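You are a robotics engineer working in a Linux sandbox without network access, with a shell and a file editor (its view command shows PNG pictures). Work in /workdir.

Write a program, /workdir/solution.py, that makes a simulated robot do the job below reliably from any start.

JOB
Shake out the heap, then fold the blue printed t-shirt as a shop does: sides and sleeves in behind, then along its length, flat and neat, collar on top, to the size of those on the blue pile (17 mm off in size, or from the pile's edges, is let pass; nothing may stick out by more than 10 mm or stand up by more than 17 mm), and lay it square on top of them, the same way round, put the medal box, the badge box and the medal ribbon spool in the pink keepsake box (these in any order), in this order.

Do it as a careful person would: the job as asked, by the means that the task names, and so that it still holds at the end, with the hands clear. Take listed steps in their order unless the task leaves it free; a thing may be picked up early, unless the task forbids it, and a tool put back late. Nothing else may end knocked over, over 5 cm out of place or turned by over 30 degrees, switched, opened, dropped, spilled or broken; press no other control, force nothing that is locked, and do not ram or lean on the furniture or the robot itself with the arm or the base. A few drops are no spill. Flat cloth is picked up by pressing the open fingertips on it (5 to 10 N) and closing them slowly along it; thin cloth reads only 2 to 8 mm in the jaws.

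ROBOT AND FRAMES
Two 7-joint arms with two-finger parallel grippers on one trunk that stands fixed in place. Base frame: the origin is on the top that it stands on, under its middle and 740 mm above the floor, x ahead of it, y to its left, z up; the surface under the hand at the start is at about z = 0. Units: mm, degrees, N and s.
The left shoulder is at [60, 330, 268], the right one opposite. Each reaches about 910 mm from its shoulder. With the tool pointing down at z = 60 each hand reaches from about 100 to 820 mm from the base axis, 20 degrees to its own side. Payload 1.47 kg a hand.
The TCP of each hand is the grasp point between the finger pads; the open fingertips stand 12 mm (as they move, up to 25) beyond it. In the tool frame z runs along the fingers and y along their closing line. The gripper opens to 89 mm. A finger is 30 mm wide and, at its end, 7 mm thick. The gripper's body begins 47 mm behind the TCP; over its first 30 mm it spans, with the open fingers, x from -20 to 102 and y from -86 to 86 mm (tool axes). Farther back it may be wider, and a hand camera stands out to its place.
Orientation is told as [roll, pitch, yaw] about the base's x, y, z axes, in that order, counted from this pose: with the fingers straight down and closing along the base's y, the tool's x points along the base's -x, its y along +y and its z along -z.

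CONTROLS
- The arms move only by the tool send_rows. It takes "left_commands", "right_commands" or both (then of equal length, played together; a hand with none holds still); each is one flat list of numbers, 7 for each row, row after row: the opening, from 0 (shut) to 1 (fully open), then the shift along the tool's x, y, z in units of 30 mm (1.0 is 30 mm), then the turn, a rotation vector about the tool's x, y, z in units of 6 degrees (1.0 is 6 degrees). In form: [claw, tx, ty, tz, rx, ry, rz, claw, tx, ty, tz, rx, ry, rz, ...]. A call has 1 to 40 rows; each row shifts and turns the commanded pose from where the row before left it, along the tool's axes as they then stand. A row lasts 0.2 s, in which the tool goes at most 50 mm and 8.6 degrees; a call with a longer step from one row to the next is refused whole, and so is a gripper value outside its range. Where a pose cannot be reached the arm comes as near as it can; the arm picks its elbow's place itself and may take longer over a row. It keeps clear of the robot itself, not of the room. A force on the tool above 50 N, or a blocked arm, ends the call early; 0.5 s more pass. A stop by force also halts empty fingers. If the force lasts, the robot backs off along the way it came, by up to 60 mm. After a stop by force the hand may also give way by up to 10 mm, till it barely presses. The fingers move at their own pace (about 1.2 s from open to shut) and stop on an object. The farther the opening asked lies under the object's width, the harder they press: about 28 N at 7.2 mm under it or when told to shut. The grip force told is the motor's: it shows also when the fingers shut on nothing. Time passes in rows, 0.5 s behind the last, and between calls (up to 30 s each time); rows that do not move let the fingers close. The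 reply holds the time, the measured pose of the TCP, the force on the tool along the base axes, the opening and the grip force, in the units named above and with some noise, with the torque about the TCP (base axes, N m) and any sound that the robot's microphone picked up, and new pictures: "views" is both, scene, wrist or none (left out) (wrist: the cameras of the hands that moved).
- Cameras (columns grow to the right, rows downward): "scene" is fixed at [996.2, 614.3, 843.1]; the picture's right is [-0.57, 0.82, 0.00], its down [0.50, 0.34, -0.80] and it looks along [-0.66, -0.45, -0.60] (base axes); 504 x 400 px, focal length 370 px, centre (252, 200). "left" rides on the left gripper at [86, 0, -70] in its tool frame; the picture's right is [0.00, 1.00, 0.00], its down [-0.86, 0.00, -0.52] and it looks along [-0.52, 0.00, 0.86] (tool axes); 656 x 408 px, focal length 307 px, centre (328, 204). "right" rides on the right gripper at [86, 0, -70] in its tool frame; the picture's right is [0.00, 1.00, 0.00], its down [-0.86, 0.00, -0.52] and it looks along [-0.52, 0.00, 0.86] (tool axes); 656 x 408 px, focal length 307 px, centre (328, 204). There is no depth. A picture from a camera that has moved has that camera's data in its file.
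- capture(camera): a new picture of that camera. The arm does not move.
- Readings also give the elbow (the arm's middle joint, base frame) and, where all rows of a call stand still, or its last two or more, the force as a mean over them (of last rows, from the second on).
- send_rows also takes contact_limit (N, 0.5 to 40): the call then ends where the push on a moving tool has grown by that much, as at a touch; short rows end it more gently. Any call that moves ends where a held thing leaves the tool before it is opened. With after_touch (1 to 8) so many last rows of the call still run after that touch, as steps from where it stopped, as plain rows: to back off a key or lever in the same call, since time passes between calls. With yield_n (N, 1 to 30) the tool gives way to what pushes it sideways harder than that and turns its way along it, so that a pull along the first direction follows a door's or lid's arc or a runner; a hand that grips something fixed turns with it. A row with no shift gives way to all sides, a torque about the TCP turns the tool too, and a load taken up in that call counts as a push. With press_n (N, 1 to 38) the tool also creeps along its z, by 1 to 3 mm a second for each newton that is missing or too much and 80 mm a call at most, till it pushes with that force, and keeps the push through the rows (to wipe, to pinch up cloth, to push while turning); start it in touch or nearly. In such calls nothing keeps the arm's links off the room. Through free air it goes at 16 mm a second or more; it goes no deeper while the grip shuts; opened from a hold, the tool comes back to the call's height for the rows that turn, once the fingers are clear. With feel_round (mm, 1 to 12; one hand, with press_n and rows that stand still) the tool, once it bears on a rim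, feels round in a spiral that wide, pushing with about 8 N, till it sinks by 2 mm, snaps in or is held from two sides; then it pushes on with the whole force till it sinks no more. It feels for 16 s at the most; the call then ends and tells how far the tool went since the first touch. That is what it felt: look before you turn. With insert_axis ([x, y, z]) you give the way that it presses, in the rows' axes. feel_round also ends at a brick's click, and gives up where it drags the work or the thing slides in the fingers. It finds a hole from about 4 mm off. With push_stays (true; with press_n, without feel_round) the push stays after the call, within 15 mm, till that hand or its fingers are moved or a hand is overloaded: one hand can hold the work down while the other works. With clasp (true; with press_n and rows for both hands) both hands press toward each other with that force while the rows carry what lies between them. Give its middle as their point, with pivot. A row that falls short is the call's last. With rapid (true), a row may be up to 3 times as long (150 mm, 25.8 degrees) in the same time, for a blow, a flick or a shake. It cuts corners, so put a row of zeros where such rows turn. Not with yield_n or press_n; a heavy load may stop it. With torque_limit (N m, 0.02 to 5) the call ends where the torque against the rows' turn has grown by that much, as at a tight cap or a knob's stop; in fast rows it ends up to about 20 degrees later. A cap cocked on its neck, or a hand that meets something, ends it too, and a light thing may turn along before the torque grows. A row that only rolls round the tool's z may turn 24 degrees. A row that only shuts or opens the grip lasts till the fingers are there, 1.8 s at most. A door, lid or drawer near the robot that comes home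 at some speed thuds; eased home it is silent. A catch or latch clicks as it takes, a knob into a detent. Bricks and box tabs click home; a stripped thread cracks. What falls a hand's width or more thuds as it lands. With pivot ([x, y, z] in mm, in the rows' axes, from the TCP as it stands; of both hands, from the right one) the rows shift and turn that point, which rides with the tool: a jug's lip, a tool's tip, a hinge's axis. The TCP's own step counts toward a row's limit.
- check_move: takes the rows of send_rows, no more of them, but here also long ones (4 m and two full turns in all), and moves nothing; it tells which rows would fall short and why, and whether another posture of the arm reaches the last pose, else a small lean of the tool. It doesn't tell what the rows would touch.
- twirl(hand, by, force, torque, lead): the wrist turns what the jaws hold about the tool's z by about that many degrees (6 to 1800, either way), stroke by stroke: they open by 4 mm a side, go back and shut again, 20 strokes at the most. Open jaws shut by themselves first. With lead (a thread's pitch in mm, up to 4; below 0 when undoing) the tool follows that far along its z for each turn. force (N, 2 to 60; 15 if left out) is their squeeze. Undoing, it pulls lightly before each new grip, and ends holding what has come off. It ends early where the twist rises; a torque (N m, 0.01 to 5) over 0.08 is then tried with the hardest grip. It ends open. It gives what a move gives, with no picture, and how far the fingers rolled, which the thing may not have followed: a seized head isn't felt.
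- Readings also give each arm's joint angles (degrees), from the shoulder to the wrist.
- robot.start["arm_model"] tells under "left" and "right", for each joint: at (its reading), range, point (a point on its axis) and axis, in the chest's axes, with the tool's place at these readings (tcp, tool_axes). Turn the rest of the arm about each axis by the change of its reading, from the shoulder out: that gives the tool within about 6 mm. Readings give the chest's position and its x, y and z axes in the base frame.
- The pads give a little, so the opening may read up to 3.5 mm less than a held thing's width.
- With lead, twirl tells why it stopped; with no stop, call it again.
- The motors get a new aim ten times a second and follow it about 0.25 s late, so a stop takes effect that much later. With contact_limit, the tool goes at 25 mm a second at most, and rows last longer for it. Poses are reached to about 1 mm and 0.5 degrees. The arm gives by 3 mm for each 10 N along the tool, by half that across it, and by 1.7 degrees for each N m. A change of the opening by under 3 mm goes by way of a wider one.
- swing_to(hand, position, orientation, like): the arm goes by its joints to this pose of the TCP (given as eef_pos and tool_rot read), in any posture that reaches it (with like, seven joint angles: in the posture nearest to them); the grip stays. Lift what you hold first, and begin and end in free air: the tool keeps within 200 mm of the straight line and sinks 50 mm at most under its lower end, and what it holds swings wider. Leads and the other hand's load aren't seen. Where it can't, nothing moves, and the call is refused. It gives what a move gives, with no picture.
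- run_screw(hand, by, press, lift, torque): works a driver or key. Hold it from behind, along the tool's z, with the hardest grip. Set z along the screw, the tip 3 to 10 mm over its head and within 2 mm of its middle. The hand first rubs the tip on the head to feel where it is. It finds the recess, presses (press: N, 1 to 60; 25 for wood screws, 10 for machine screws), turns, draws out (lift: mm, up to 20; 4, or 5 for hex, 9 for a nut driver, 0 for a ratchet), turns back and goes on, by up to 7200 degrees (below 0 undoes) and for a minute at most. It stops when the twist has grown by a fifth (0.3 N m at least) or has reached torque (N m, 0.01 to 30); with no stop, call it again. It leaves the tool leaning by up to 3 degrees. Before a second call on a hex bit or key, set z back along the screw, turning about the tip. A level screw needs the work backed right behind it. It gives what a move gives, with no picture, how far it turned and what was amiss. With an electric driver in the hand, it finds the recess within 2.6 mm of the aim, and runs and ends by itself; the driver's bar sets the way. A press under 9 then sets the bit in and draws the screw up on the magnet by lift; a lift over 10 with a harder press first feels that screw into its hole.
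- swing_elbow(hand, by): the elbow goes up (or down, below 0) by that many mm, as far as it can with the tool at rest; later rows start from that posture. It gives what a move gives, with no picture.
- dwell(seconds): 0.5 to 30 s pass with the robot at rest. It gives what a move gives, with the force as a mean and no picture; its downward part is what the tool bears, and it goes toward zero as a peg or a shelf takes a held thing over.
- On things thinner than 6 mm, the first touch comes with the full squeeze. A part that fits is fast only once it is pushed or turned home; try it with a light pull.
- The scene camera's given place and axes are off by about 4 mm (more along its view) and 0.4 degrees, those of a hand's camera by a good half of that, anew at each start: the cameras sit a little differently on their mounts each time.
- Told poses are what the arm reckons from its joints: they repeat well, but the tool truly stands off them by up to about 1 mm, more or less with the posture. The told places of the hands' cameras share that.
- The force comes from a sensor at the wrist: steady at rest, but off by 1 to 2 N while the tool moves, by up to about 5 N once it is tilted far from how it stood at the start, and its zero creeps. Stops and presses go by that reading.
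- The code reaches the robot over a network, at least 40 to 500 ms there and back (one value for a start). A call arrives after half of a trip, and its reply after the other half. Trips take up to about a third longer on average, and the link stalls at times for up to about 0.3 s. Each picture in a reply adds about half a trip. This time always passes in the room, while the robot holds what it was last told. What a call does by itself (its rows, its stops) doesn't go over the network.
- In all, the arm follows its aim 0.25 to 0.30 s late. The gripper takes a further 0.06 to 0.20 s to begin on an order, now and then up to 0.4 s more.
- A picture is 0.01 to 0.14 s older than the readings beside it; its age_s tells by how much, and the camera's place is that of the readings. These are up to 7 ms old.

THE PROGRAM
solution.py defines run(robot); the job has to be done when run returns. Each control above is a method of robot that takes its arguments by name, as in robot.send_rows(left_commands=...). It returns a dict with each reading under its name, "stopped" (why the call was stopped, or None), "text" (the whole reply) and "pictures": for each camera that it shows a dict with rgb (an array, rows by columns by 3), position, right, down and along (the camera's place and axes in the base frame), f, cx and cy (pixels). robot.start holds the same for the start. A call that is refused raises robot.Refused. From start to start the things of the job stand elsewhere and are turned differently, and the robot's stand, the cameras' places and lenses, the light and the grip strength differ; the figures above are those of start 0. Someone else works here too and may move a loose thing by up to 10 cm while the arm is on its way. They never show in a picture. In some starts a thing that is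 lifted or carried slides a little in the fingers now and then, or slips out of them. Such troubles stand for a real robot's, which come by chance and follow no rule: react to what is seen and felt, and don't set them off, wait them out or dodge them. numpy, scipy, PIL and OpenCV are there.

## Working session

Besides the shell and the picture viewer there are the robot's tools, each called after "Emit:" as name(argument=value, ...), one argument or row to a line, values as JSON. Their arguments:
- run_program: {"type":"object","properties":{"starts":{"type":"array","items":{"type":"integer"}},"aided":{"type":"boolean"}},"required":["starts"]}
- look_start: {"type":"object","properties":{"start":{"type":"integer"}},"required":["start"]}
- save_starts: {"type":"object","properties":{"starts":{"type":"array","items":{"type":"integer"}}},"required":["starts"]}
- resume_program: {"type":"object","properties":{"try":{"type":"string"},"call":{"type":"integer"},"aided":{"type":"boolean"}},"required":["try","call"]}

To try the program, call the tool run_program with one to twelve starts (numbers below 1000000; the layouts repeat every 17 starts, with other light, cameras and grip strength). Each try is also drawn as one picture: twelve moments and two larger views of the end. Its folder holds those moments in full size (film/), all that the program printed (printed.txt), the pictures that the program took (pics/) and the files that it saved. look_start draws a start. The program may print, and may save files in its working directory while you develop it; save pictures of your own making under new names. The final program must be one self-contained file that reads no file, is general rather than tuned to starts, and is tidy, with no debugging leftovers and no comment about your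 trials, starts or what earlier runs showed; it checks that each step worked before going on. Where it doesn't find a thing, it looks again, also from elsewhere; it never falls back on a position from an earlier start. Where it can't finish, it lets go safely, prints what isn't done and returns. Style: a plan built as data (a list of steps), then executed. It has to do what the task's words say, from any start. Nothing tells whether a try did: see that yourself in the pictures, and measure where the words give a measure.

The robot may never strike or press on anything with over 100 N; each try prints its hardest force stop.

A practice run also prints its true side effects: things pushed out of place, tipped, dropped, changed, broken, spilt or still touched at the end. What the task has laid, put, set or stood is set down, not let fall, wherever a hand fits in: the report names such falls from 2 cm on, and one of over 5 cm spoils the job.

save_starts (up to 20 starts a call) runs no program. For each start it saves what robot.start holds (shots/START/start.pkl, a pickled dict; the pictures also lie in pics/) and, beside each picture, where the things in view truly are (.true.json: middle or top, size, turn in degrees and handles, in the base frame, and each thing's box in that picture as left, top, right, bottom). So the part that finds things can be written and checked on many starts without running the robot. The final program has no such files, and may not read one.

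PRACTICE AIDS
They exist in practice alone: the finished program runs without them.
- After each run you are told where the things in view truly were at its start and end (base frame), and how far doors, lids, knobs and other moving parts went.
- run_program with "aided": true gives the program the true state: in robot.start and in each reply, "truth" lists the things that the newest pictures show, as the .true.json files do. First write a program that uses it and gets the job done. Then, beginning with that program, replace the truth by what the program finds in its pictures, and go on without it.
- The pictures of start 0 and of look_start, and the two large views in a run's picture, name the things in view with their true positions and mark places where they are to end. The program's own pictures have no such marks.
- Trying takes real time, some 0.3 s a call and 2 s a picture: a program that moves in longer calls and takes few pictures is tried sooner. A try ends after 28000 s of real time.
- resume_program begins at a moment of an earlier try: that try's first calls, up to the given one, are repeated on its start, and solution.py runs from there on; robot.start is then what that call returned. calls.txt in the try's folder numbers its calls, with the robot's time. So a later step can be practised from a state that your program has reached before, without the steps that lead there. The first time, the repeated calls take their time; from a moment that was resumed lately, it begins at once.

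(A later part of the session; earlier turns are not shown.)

```bash
cd /workdir; ls runs | tail -15; for s in 102 110 111 118; do echo "=== $s"; grep -v "^  #" runs/024_start$s/log.txt | cut -c1-220 | tail -60; done
```

```text
021_start4
022_start4
023_start4
024_start102
024_start103
024_start105
024_start107
024_start108
024_start110
024_start111
024_start112
024_start113
024_start115
024_start116
024_start118
=== 102
LIE [(888, 90), (821, 97), (548, 104)] [651,15] down beyond 0 neck [[79,19],[-21,3]] hem 429 ext [[168,160],[239,153],[160,149],[159,155],[149,155]]
PINCH draw_aside r [244,-121] z2 spin 0 lean 0 own [-135,408] l [537,-115] z2 spin 0 lean 0 own [-130,115]
LOOK 15 call 121 area 129160 own [[243,-145,2],[228,136,20],[535,247,9],[583,-120,15]] neck [640,25,2] top 30.0 open 0.89
LIE [(848, 90), (792, 97), (475, 82)] [652,3] down beyond 0 neck [[79,18],[-22,4]] hem 428 ext [[164,154],[244,139],[158,150],[156,154],[148,152]]
PINCH draw_aside r [244,-131] z2 spin 0 lean 0 own [-134,408] l [537,-117] z2 spin 0 lean 0 own [-120,115]
could not shake the shirt out and lay it flat: the shirt would not lie flat
STEP shake the shirt out and lay it flat call 128 t 328.3
LOOK 16 call 130 area 126732 own [[246,-151,2],[234,126,20],[541,232,10],[585,-132,22]] neck [645,9,2] top 34.0 open 0.87
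LIE [(772, 89), (690, 97), (404, 112)] [655,-13] down beyond 0 neck [[79,17],[-26,3]] hem 428 ext [[164,144],[243,133],[160,142],[157,148],[150,150]]
PINCH draw_aside r [246,-141] z2 spin -0 lean 0 own [-132,408] l [509,-121] z2 spin -0 lean 0 own [-110,145]
LOOK 17 call 135 area 119600 own [[252,-180,2],[230,76,20],[535,193,10],[584,-152,26]] neck [644,-25,2] top 37.0 open 0.83
LIE [(677, 92), (547, 96), (463, -54)] [656,-48] down beyond 0 neck [[79,16],[-21,8]] hem 430 ext [[165,121],[245,122],[161,124],[161,124],[153,128]]
PINCH draw_aside r [253,-175] z3 spin 2 lean 4 own [-111,408] l [515,-151] z2 spin 2 lean 0 own [-98,145]
LOOK 18 call 140 area 118060 own [[251,-198,2],[228,54,20],[531,177,10],[586,-153,25]] neck [644,-36,2] top 39.0 open 0.81
LIE [(715, 93), (525, 98), (444, -53)] [657,-58] down beyond 0 neck [[80,15],[-21,9]] hem 431 ext [[163,109],[244,112],[161,123],[162,127],[154,134]]
PINCH draw_aside r [258,-202] z4 spin 4 lean 8 own [-115,408] l [509,-158] z2 spin 4 lean 0 own [-89,155]
LOOK 19 call 145 area 112392 own [[258,-215,2],[227,35,18],[531,162,11],[584,-155,25]] neck [642,-47,2] top 44.0 open 0.78
LIE [(685, 94), (483, -52), (428, 104)] [660,-71] down beyond 0 neck [[79,16],[-21,13]] hem 430 ext [[159,83],[242,97],[162,108],[160,124],[154,131]]
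PINCH hang_from l [244,24] z2 spin -85 lean 0 own [130,406] r [268,-228] z6 spin -85 lean 14 own [-123,404]
LOOK 20 call 153 area 123044 own [[227,-5,2],[219,243,7],[522,264,1],[555,-34,3]] neck [623,122,2] top 44.0 open 0.85
LIE [(437, 94), (415, 87), (324, 106)] [630,121] down beyond 0 neck [[52,0],[-46,1]] hem 417 ext [[156,173],[158,182],[158,142],[161,137],[162,123]]
PINCH draw_aside l [231,-12] z2 spin 4 lean 0 own [-102,408] r [557,-44] z2 spin 4 lean 0 own [-159,85]
LOOK 21 call 158 area 125472 own [[227,-74,2],[219,172,7],[521,262,4],[564,-106,7]] neck [626,57,2] top 36.0 open 0.87
LIE [(696, 89), (587, 96), (407, 107)] [638,29] down beyond 0 neck [[78,11],[-21,2]] hem 425 ext [[166,162],[234,160],[162,132],[158,128],[154,122]]
PINCH draw_aside l [230,-73] z2 spin -0 lean 0 own [-102,408] r [513,-107] z2 spin -0 lean 0 own [-136,125]
LOOK 22 call 163 area 123084 own [[227,-111,10],[217,124,7],[523,227,5],[565,-134,10]] neck [624,15,2] top 35.0 open 0.86
LIE [(752, 90), (551, 87), (542, 97)] [636,-17] down beyond 0 neck [[78,10],[-21,2]] hem 429 ext [[164,146],[243,140],[161,125],[158,121],[154,116]]
Traceback (most recent call last):
  File "solution.py", line 1501, in run
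    fn(SPY)
    ~~^^^^^
  File "solution.py", line 1435, in run
    step.action(job, *step.arguments)
    ~~~~~~~~~~~^^^^^^^^^^^^^^^^^^^^^^
  File "solution.py", line 1574, in action
    log("STEP", step.name, "call", SPY.n, "t", SPY.t); step.action(job, *a)
                                                       ~~~~~~~~~~~^^^^^^^^^
  File "solution.py", line 1390, in shake_out
    self.open_out()
    ~~~~~~~~~~~~~^^
  File "solution.py", line 1198, in open_out
    if not (lie and lie.score > 230 and weak < 5 and (self.by_end(cloth, lie) or self.by_edge(cloth, lie))):
                                                      ~~~~~~~~~~~^^^^^^^^^^^^
  File "solution.py", line 1095, in by_end
    return any(way(cloth, lie) for way in ways)
  File "solution.py", line 1095, in <genexpr>
    return any(way(cloth, lie) for way in ways)
               ~~~^^^^^^^^^^^^
  File "solution.py", line 1082, in by_hem
    and self.hang_from(cloth, lie, [self.grip_place(cloth, lie, np.argmin(cost)) for cost in costs]))
        ~~~~~~~~~~~~~~^^^^^^^^^^^^^^^^^^^^^^^^^^^^^^^^^^^^^^^^^^^^^^^^^^^^^^^^^^^^^^^^^^^^^^^^^^^^^^
  File "solution.py", line 1527, in wrapped
    if before: before(self, *a, **k)
               ~~~~~~^^^^^^^^^^^^^^^
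  File "solution.py", line 1570, in _budget
    if time.time() - T0 > LIMIT: raise Exception("wall budget used up")
                                 ^^^^^^^^^^^^^^^^^^^^^^^^^^^^^^^^^^^^^^
Exception: wall budget used up

END t 426.1 wall 3466
=== 110
opening the shirt out: the shirt's side cannot be pinched
LOOK 12 call 82 area 128576 own [[196,-231,2],[224,72,6],[578,85,8],[487,-285,6]] neck [602,-96,2] top 31.0 open 0.86
LIE [(730, 86), (518, 92), (492, 78)] [631,-106] down beyond 0 neck [[61,25],[-42,23]] hem 432 ext [[128,155],[192,204],[158,159],[159,159],[153,156]]
opening the shirt out: the shirt's side cannot be pinched
LOOK 13 call 84 area 128616 own [[196,-231,2],[224,72,6],[578,85,8],[487,-285,6]] neck [602,-96,2] top 31.0 open 0.86
LIE [(732, 85), (525, 92), (486, 75)] [630,-107] down beyond 0 neck [[62,25],[-41,23]] hem 432 ext [[130,156],[192,205],[158,158],[160,159],[153,156]]
opening the shirt out: the shirt's side cannot be pinched
LOOK 14 call 86 area 128360 own [[196,-231,2],[224,72,6],[578,85,8],[487,-285,6]] neck [602,-96,2] top 31.0 open 0.86
LIE [(734, 86), (541, 92), (491, 78)] [630,-106] down beyond 0 neck [[63,24],[-41,23]] hem 432 ext [[130,155],[191,204],[158,157],[159,160],[152,156]]
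opening the shirt out: the shirt's side cannot be pinched
LOOK 15 call 88 area 128404 own [[196,-231,2],[224,72,6],[578,85,8],[487,-285,6]] neck [602,-96,2] top 31.0 open 0.86
LIE [(732, 86), (528, 92), (486, 75)] [631,-106] down beyond 0 neck [[62,24],[-41,23]] hem 432 ext [[129,155],[191,204],[158,158],[159,159],[153,156]]
opening the shirt out: the shirt's side cannot be pinched
could not shake the shirt out and lay it flat: the shirt would not lie flat
STEP shake the shirt out and lay it flat call 92 t 269.1
LOOK 16 call 94 area 128468 own [[196,-231,2],[224,72,6],[578,85,8],[487,-285,6]] neck [602,-96,2] top 31.0 open 0.86
LIE [(731, 86), (505, 93), (500, 78)] [631,-107] down beyond 0 neck [[63,24],[-42,23]] hem 432 ext [[130,155],[192,204],[158,157],[159,159],[153,156]]
opening the shirt out: the shirt's side cannot be pinched
LOOK 17 call 96 area 128652 own [[196,-231,2],[224,72,6],[578,85,8],[487,-285,6]] neck [602,-96,2] top 31.0 open 0.86
LIE [(737, 86), (510, 93), (486, 75)] [630,-105] down beyond 0 neck [[60,24],[-43,22]] hem 431 ext [[131,157],[190,205],[158,158],[159,159],[154,155]]
opening the shirt out: the shirt's side cannot be pinched
LOOK 18 call 98 area 128556 own [[196,-231,2],[224,72,6],[578,85,8],[487,-285,6]] neck [602,-96,2] top 31.0 open 0.86
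LIE [(738, 86), (530, 92), (492, 78)] [631,-107] down beyond 0 neck [[63,24],[-42,23]] hem 432 ext [[130,155],[191,204],[158,158],[158,159],[153,156]]
opening the shirt out: the shirt's side cannot be pinched
LOOK 19 call 100 area 128508 own [[196,-231,2],[224,72,6],[578,85,8],[487,-285,6]] neck [602,-96,2] top 31.0 open 0.86
LIE [(732, 85), (541, 91), (484, 75)] [631,-107] down beyond 0 neck [[62,25],[-41,23]] hem 432 ext [[130,155],[192,204],[158,157],[159,160],[152,156]]
opening the shirt out: the shirt's side cannot be pinched
LOOK 20 call 102 area 128508 own [[196,-231,2],[224,72,6],[578,85,8],[487,-285,6]] neck [602,-96,2] top 31.0 open 0.86
LIE [(731, 86), (524, 92), (486, 74)] [631,-106] down beyond 0 neck [[61,24],[-42,23]] hem 432 ext [[130,155],[192,205],[158,158],[159,160],[153,156]]
opening the shirt out: the shirt's side cannot be pinched
LOOK 21 call 104 area 128664 own [[196,-231,2],[224,72,6],[578,85,8],[487,-285,6]] neck [602,-96,2] top 31.0 open 0.86
LIE [(739, 86), (520, 92), (494, 76)] [630,-104] down beyond 0 neck [[60,24],[-44,22]] hem 431 ext [[132,156],[189,206],[158,159],[159,159],[155,155]]
opening the shirt out: the shirt's side cannot be pinched
LOOK 22 call 106 area 128564 own [[196,-231,2],[224,72,6],[578,85,8],[487,-285,6]] neck [602,-96,2] top 31.0 open 0.86
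LIE [(738, 86), (492, 93), (490, 75)] [630,-105] down beyond 0 neck [[60,24],[-43,22]] hem 431 ext [[133,156],[189,205],[158,159],[159,159],[154,155]]
opening the shirt out: the shirt's side cannot be pinched
LOOK 23 call 108 area 128476 own [[196,-231,2],[224,72,6],[578,85,8],[487,-285,6]] neck [602,-96,2] top 31.0 open 0.86
LIE [(740, 86), (519, 92), (489, 75)] [630,-104] down beyond 0 neck [[59,24],[-44,23]] hem 431 ext [[133,157],[188,206],[157,158],[158,159],[154,156]]
opening the shirt out: the shirt's side cannot be pinched
LOOK 24 call 110 area 128668 own [[196,-231,2],[224,72,6],[578,85,8],[487,-285,6]] neck [602,-96,2] top 31.0 open 0.86
LIE [(739, 86), (521, 92), (493, 75)] [630,-104] down beyond 0 neck [[60,24],[-44,22]] hem 431 ext [[133,156],[189,206],[158,159],[159,160],[154,155]]
opening the shirt out: the shirt's side cannot be pinched
LOOK 25 call 112 area 128644 own [[196,-231,2],[224,72,6],[578,85,8],[487,-285,6]] neck [602,-96,2] top 31.0 open 0.86
LIE [(737, 86), (532, 92), (491, 75)] [631,-107] down beyond 0 neck [[62,25],[-42,23]] hem 432 ext [[131,155],[192,204],[158,158],[159,159],[153,156]]
opening the shirt out: the shirt's side cannot be pinched
LOOK 26 call 114 area 128632 own [[196,-231,2],[224,72,6],[578,85,8],[487,-285,6]] neck [602,-96,2] top 31.0 open 0.86
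LIE [(739, 86), (518, 92), (490, 75)] [630,-104] down beyond 0 neck [[60,23],[-44,22]] hem 431 ext [[133,157],[189,206],[157,159],[159,159],[154,155]]
opening the shirt out: the shirt's side cannot be pinched
LOOK 27 call 116 area 128508 own [[196,-231,2],[224,72,6],[578,85,8],[487,-285,6]] neck [602,-96,2] top 31.0 open 0.86
LIE [(733, 86), (515, 93), (497, 75)] [630,-104] down beyond 0 neck [[60,24],[-43,23]] hem 432 ext [[131,156],[188,206],[157,157],[159,160],[154,155]]
opening the shirt out: the shirt's side cannot be pinched
LOOK 28 call 118 area 128400 own [[196,-231,2],[224,72,6],[578,85,8],[487,-285,6]] neck [602,-96,2] top 31.0 open 0.86
LIE [(737, 85), (531, 92), (488, 75)] [631,-108] down beyond 0 neck [[63,25],[-40,23]] hem 432 ext [[128,155],[192,205],[158,158],[159,159],[152,156]]
opening the shirt out: the shirt's side cannot be pinched
LOOK 29 call 120 area 128692 own [[196,-231,2],[224,72,6],[578,85,8],[487,-285,6]] neck [602,-96,2] top 31.0 open 0.86
LIE [(739, 86), (519, 92), (484, 75)] [630,-107] down beyond 0 neck [[63,24],[-41,22]] hem 432 ext [[130,157],[192,205],[158,158],[159,160],[152,156]]
opening the shirt out: the shirt's side cannot be pinched
could not shake the shirt out and lay it flat: the shirt would not lie flat
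Not done: shake the shirt out and lay it flat; fold one side in; fold the other side in; fold the shirt along its length; lay the shirt on the pile; pat it flat; see that it lies square on the pile; put the medal box in 
END t 385.2 wall 1906
=== 111
Wed Dec 23 19:34:06 2026
STEP find the pile and the keepsake box call 0 t 0
STEP stand the medal box out of the shirt's way call 1 t 3.0
STEP stand the badge box out of the shirt's way call 8 t 21.5
STEP stand the medal ribbon spool out of the shirt's way call 15 t 38.3
STEP shake the shirt out and lay it flat call 22 t 55.8
LOOK 1 call 24 area 25500 own [[480,64,1],[461,114,2],[485,208,1],[546,67,1]] neck [469,148,41] top 117.0 open 0.19
LIE [(208, 146), (207, -125), (194, -1)] [637,439] down beyond 0 neck 0 hem 351 ext [[0,0],[0,0],[0,0],[21,155],[55,153]]
PINCH hang_by_tip l [458,194] z2 spin -36 lean 0 own [12,304]
LOOK 2 call 29 area 28896 own [[541,64,14],[477,138,23],[233,91,44],[501,4,1]] neck [358,94,3] top 80.0 open 0.27
PINCH hang_by_tip r [533,47] z2 spin -14 lean 0
LOOK 3 call 39 area 52716 own [[209,-94,27],[420,43,2],[259,264,2],[235,-100,4]] neck [307,95,2] top 40.0 open 0.38
LIE [(250, -148), (249, -59), (205, 154)] [82,320] down beyond 58 neck 0 hem 322 ext [[0,0],[0,113],[16,132],[93,157],[143,158]]
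PINCH hang_from l [411,38] z2 spin 30 lean 0 own [-131,413] r [189,-90] z2 spin 30 lean 0 own [125,405]
LOOK 4 call 49 area 88988 own [[487,60,1],[614,290,14],[316,190,1],[592,-68,1]] neck [380,-57,5] top 31.0 open 0.61
LIE [(488, -51), (312, 100), (262, 10)] [380,-74] up beyond 0 neck 0 hem 311 ext [[48,174],[124,251],[95,158],[0,155],[0,153]]
PINCH hang_from l [334,181] z2 spin -73 lean 0 own [-228,122] r [403,-46] z2 spin -73 lean 0 own [-7,35]
LOOK 5 call 57 area 112852 own [[190,-14,2],[324,245,7],[626,232,17],[387,-17,5]] neck [631,-21,13] top 33.0 open 0.76
LIE [(376, 62), (359, 66), (328, -27)] [628,-84] down beyond 203 neck 0 hem 432 ext [[164,0],[282,58],[175,109],[155,132],[160,141]]
PINCH hang_from l [323,230] z2 spin 64 lean 0 own [137,415] r [207,-14] z2 spin 64 lean 0 own [-133,406]
LOOK 6 call 65 area 134284 own [[228,-36,2],[219,248,10],[538,258,1],[525,-40,12]] neck [640,111,4] top 36.0 open 0.9
LIE [(642, 89), (410, 81), (354, 98)] [649,109] down beyond 0 neck [[56,0],[-41,-2]] hem 428 ext [[179,163],[192,179],[157,159],[155,157],[151,149]]
PINCH draw_aside r [241,-23] z2 spin -0 lean 0 own [-133,408] l [564,-33] z2 spin -0 lean 0 own [-143,85]
LOOK 7 call 70 area 140044 own [[225,-193,2],[220,93,6],[543,194,8],[525,-198,18]] neck [640,-51,2] top 27.0 open 0.92
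LIE [(1155, 89), (600, 96), (441, 82)] [647,-53] down beyond 0 neck [[54,-2],[-43,-4]] hem 432 ext [[177,163],[244,181],[156,156],[156,156],[154,157]]
PINCH draw_aside r [238,-189] z5 spin -0 lean 10 own [-139,408] l [531,-185] z11 spin -0 lean 4 own [-133,115]
LOOK 8 call 75 area 139256 own [[226,-218,2],[217,75,6],[538,180,9],[529,-198,15]] neck [637,-63,2] top 30.0 open 0.92
LIE [(1149, 90), (514, 98), (324, -60)] [646,-63] down beyond 0 neck [[54,0],[-47,-3]] hem 432 ext [[178,158],[243,176],[158,157],[157,157],[156,158]]
PINCH draw_aside r [240,-211] z5 spin 1 lean 12 own [-142,408] l [523,-193] z11 spin 1 lean 4 own [-128,125]
LOOK 9 call 80 area 137376 own [[226,-236,2],[217,58,5],[537,162,9],[529,-205,22]] neck [638,-80,2] top 37.0 open 0.91
LIE [(1094, 90), (396, -57), (339, 104)] [646,-82] down beyond 0 neck [[55,0],[-43,-3]] hem 431 ext [[175,145],[245,160],[158,158],[159,159],[156,160]]
PINCH draw_aside l [236,51] z2 spin 1 lean 0 own [138,408] r [538,141] z2 spin 1 lean 0 own [224,105]
LOOK 10 call 85 area 146040 own [[230,-108,3],[208,194,10],[535,289,10],[534,-162,15]] neck [637,60,3] top 30.0 open 0.97
LIE [(1219, 92), (533, 83), (270, -119)] [645,61] down beyond 0 neck [[54,-2],[-51,-2]] hem 433 ext [[191,174],[237,232],[158,160],[157,157],[153,154]]
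STEP fold one side in call 85 t 230.2
LOOK 11 call 86 area 146180 own [[230,-108,3],[208,194,10],[535,289,10],[534,-162,15]] neck [637,60,3] top 30.0 open 0.97
LIE [(1214, 92)] [646,60] down beyond 0 neck [[56,-1],[-49,-2]] hem 433 ext [[189,175],[238,231],[159,160],[156,157],[153,155]]
could not fold one side in: the shirt's side cannot be pinched
STEP shake the shirt out and lay it flat call 91 t 237.5
LOOK 12 call 93 area 146232 own [[230,-108,3],[208,194,10],[535,289,10],[534,-162,15]] neck [637,60,3] top 30.0 open 0.97
LIE [(1207, 92), (547, 84), (284, 104)] [646,60] down beyond 0 neck [[53,-1],[-50,-1]] hem 434 ext [[188,175],[237,231],[159,160],[157,157],[152,155]]
STEP fold one side in call 93 t 240.9
LOOK 13 call 94 area 146296 own [[230,-108,3],[208,194,10],[535,289,10],[534,-162,15]] neck [637,60,3] top 30.0 open 0.97
LIE [(1210, 92)] [645,59] down beyond 0 neck [[55,-2],[-49,-2]] hem 434 ext [[189,175],[238,230],[159,160],[157,157],[152,155]]
could not fold one side in: the shirt's side cannot be pinched
STEP shake the shirt out and lay it flat call 99 t 248.5
LOOK 14 call 101 area 145780 own [[230,-108,3],[208,194,10],[535,289,10],[534,-162,15]] neck [637,60,3] top 30.0 open 0.97
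LIE [(1212, 92), (544, 99), (481, 83)] [644,60] down beyond 0 neck [[54,-2],[-51,-2]] hem 433 ext [[189,175],[236,231],[158,160],[156,157],[153,154]]
STEP fold one side in call 101 t 251.0
LOOK 15 call 102 area 145984 own [[230,-108,3],[208,194,10],[535,289,10],[534,-162,15]] neck [637,60,3] top 30.0 open 0.97
LIE [(1203, 92)] [645,61] down beyond 0 neck [[54,-2],[-51,-2]] hem 434 ext [[189,174],[236,232],[158,160],[156,157],[152,154]]
could not fold one side in: the shirt's side cannot be pinched
Not done: fold one side in; fold the other side in; fold the shirt along its length; lay the shirt on the pile; pat it flat; see that it lies square on the pile; put the medal box in the keepsake box; put the badge box i
END t 258.2 wall 2203
=== 118
LOOK 10 call 84 area 132668 own [[204,-296,11],[208,-12,17],[464,-27,1],[518,-302,1]] neck [622,-125,2] top 29.0 open 0.87
LIE [(913, 92), (420, -94), (399, 101)] [630,-130] down beyond 0 neck [[57,-3],[-29,5]] hem 432 ext [[124,172],[162,197],[160,159],[158,157],[156,159]]
STEP fold one side in call 84 t 273.3
LOOK 11 call 85 area 132620 own [[204,-296,11],[208,-12,17],[464,-27,1],[518,-302,1]] neck [622,-125,2] top 29.0 open 0.87
LIE [(922, 92)] [630,-130] down beyond 0 neck [[57,-3],[-29,5]] hem 431 ext [[124,172],[162,197],[161,159],[158,157],[155,159]]
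PINCH fold_side r [216,-2] z2 spin 3 lean 0 own [147,408] l [448,19] z2 spin 3 lean 0 own [157,175]
STEP fold the other side in call 90 t 287.4
LOOK 12 call 91 area 105128 own [[207,-294,11],[214,-116,7],[470,-36,10],[518,-302,1]] neck [626,-130,2] top 38.0 open 0.69
LIE [(636, 91)] [634,-133] down beyond 0 neck [[52,-2],[-30,5]] hem 429 ext [[94,170],[92,196],[85,160],[87,156],[87,157]]
PINCH fold_side l [232,-297] z2 spin 2 lean 0 own [-150,408] r [554,-280] z2 spin 2 lean 0 own [-144,85]
STEP fold the shirt along its length call 96 t 304.0
LOOK 13 call 98 area 79468 own [[208,-185,18],[214,-116,7],[470,-36,10],[524,-213,19]] neck [626,-129,2] top 38.0 open 0.53
BLOCK [419,-149] -180 424 189 beyond 17 widths [194,206,194,184]
PINCH fold_length l [218,-87] z4 spin 90 lean 6 r [219,-215] z8 spin -90 lean 14
could not fold the shirt along its length: the arms would meet
STEP shake the shirt out and lay it flat call 101 t 317.2
LOOK 14 call 103 area 80424 own [[208,-185,18],[214,-116,7],[470,-36,10],[524,-213,19]] neck [626,-129,2] top 38.0 open 0.53
LIE [(483, 89), (445, 89), (400, -85)] [636,-95] down beyond 0 neck 0 hem 370 ext [[54,139],[51,149],[35,159],[34,156],[32,157]]
PINCH hang_from l [604,-195] z8 spin 6 lean 26 own [-100,31] r [261,-229] z5 spin 6 lean 10 own [-138,373]
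LOOK 15 call 111 area 107964 own [[568,-124,15],[359,-103,13],[308,236,7],[598,178,13]] neck [547,293,2] top 37.0 open 0.72
LIE [(587, 172), (424, 25), (330, 179)] [555,310] down beyond 0 neck [[42,13],[-33,9]] hem 429 ext [[170,76],[238,83],[162,89],[158,99],[152,115]]
PINCH hang_from l [369,-82] z2 spin -7 lean 0 own [131,414] r [608,-113] z2 spin -7 lean 0 own [-110,412]
LOOK 16 call 119 area 114664 own [[214,11,13],[215,223,7],[511,255,1],[566,-14,4]] neck [638,100,2] top 45.0 open 0.75
LIE [(404, 91), (324, -66), (296, 94)] [644,100] down beyond 0 neck [[48,-2],[-51,1]] hem 423 ext [[172,109],[189,118],[160,113],[156,114],[155,117]]
PINCH hang_from l [592,216] z2 spin 88 lean 0 own [118,49] r [584,8] z2 spin 88 lean 0 own [-90,63]
LOOK 17 call 130 area 108672 own [[247,-28,2],[231,209,9],[528,261,1],[595,-27,8]] neck [646,94,2] top 49.0 open 0.72
LIE [(465, 91), (399, 3), (357, 96)] [660,82] down beyond 0 neck [[58,0],[-42,8]] hem 430 ext [[179,99],[217,105],[159,81],[158,92],[156,106]]
Traceback (most recent call last):
  File "solution.py", line 1501, in run
    fn(SPY)
    ~~^^^^^
  File "solution.py", line 1435, in run
    step.action(job, *step.arguments)
    ~~~~~~~~~~~^^^^^^^^^^^^^^^^^^^^^^
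  File "solution.py", line 1574, in action
    log("STEP", step.name, "call", SPY.n, "t", SPY.t); step.action(job, *a)
                                                       ~~~~~~~~~~~^^^^^^^^^
  File "solution.py", line 1390, in shake_out
    self.open_out()
    ~~~~~~~~~~~~~^^
  File "solution.py", line 1198, in open_out
    if not (lie and lie.score > 230 and weak < 5 and (self.by_end(cloth, lie) or self.by_edge(cloth, lie))):
                                                      ~~~~~~~~~~~^^^^^^^^^^^^
  File "solution.py", line 1095, in by_end
    return any(way(cloth, lie) for way in ways)
  File "solution.py", line 1095, in <genexpr>
    return any(way(cloth, lie) for way in ways)
               ~~~^^^^^^^^^^^^
  File "solution.py", line 1082, in by_hem
    and self.hang_from(cloth, lie, [self.grip_place(cloth, lie, np.argmin(cost)) for cost in costs]))
        ~~~~~~~~~~~~~~^^^^^^^^^^^^^^^^^^^^^^^^^^^^^^^^^^^^^^^^^^^^^^^^^^^^^^^^^^^^^^^^^^^^^^^^^^^^^^
  File "solution.py", line 1527, in wrapped
    if before: before(self, *a, **k)
               ~~~~~~^^^^^^^^^^^^^^^
  File "solution.py", line 1570, in _budget
    if time.time() - T0 > LIMIT: raise Exception("wall budget used up")
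                                 ^^^^^^^^^^^^^^^^^^^^^^^^^^^^^^^^^^^^^^
Exception: wall budget used up

END t 407.7 wall 3380
```

```bash
cd /workdir; wc -l src/*.py; cat build.sh; cat dev/full.py
```

```text
  322 src/a_rig.py
  142 src/b_see.py
  184 src/c_shirt.py
  217 src/d_job.py
  339 src/e_open.py
  169 src/f_fold.py
   72 src/g_plan.py
  120 src/z_dev.py
 1565 total
#!/bin/sh
# build.sh [dev script]: with no argument the final program
cd /workdir
if [ $# -eq 0 ]; then cat src/[a-g]_*.py > solution.py; else cat src/[a-g]_*.py src/z_dev.py "$@" > solution.py; fi
python3 -m py_compile solution.py

class Enough(BaseException): pass
LIMIT = 3300
def _budget(job, *a, **k):
    if time.time() - T0 > LIMIT: raise Exception("wall budget used up")
hook(Job, "hang_from", before=_budget); hook(Job, "hang_by_tip", before=_budget)
def _logged(step):
    def action(job, *a):
        log("STEP", step.name, "call", SPY.n, "t", SPY.t); step.action(job, *a)
        if step.name in STEREO_AFTER: stereo(job)
    return step._replace(action=action)
STEREO_AFTER = ("lay the shirt on the pile", "pat it flat")
PLAN[:] = [_logged(s) for s in PLAN]
run = guarded(run)
```

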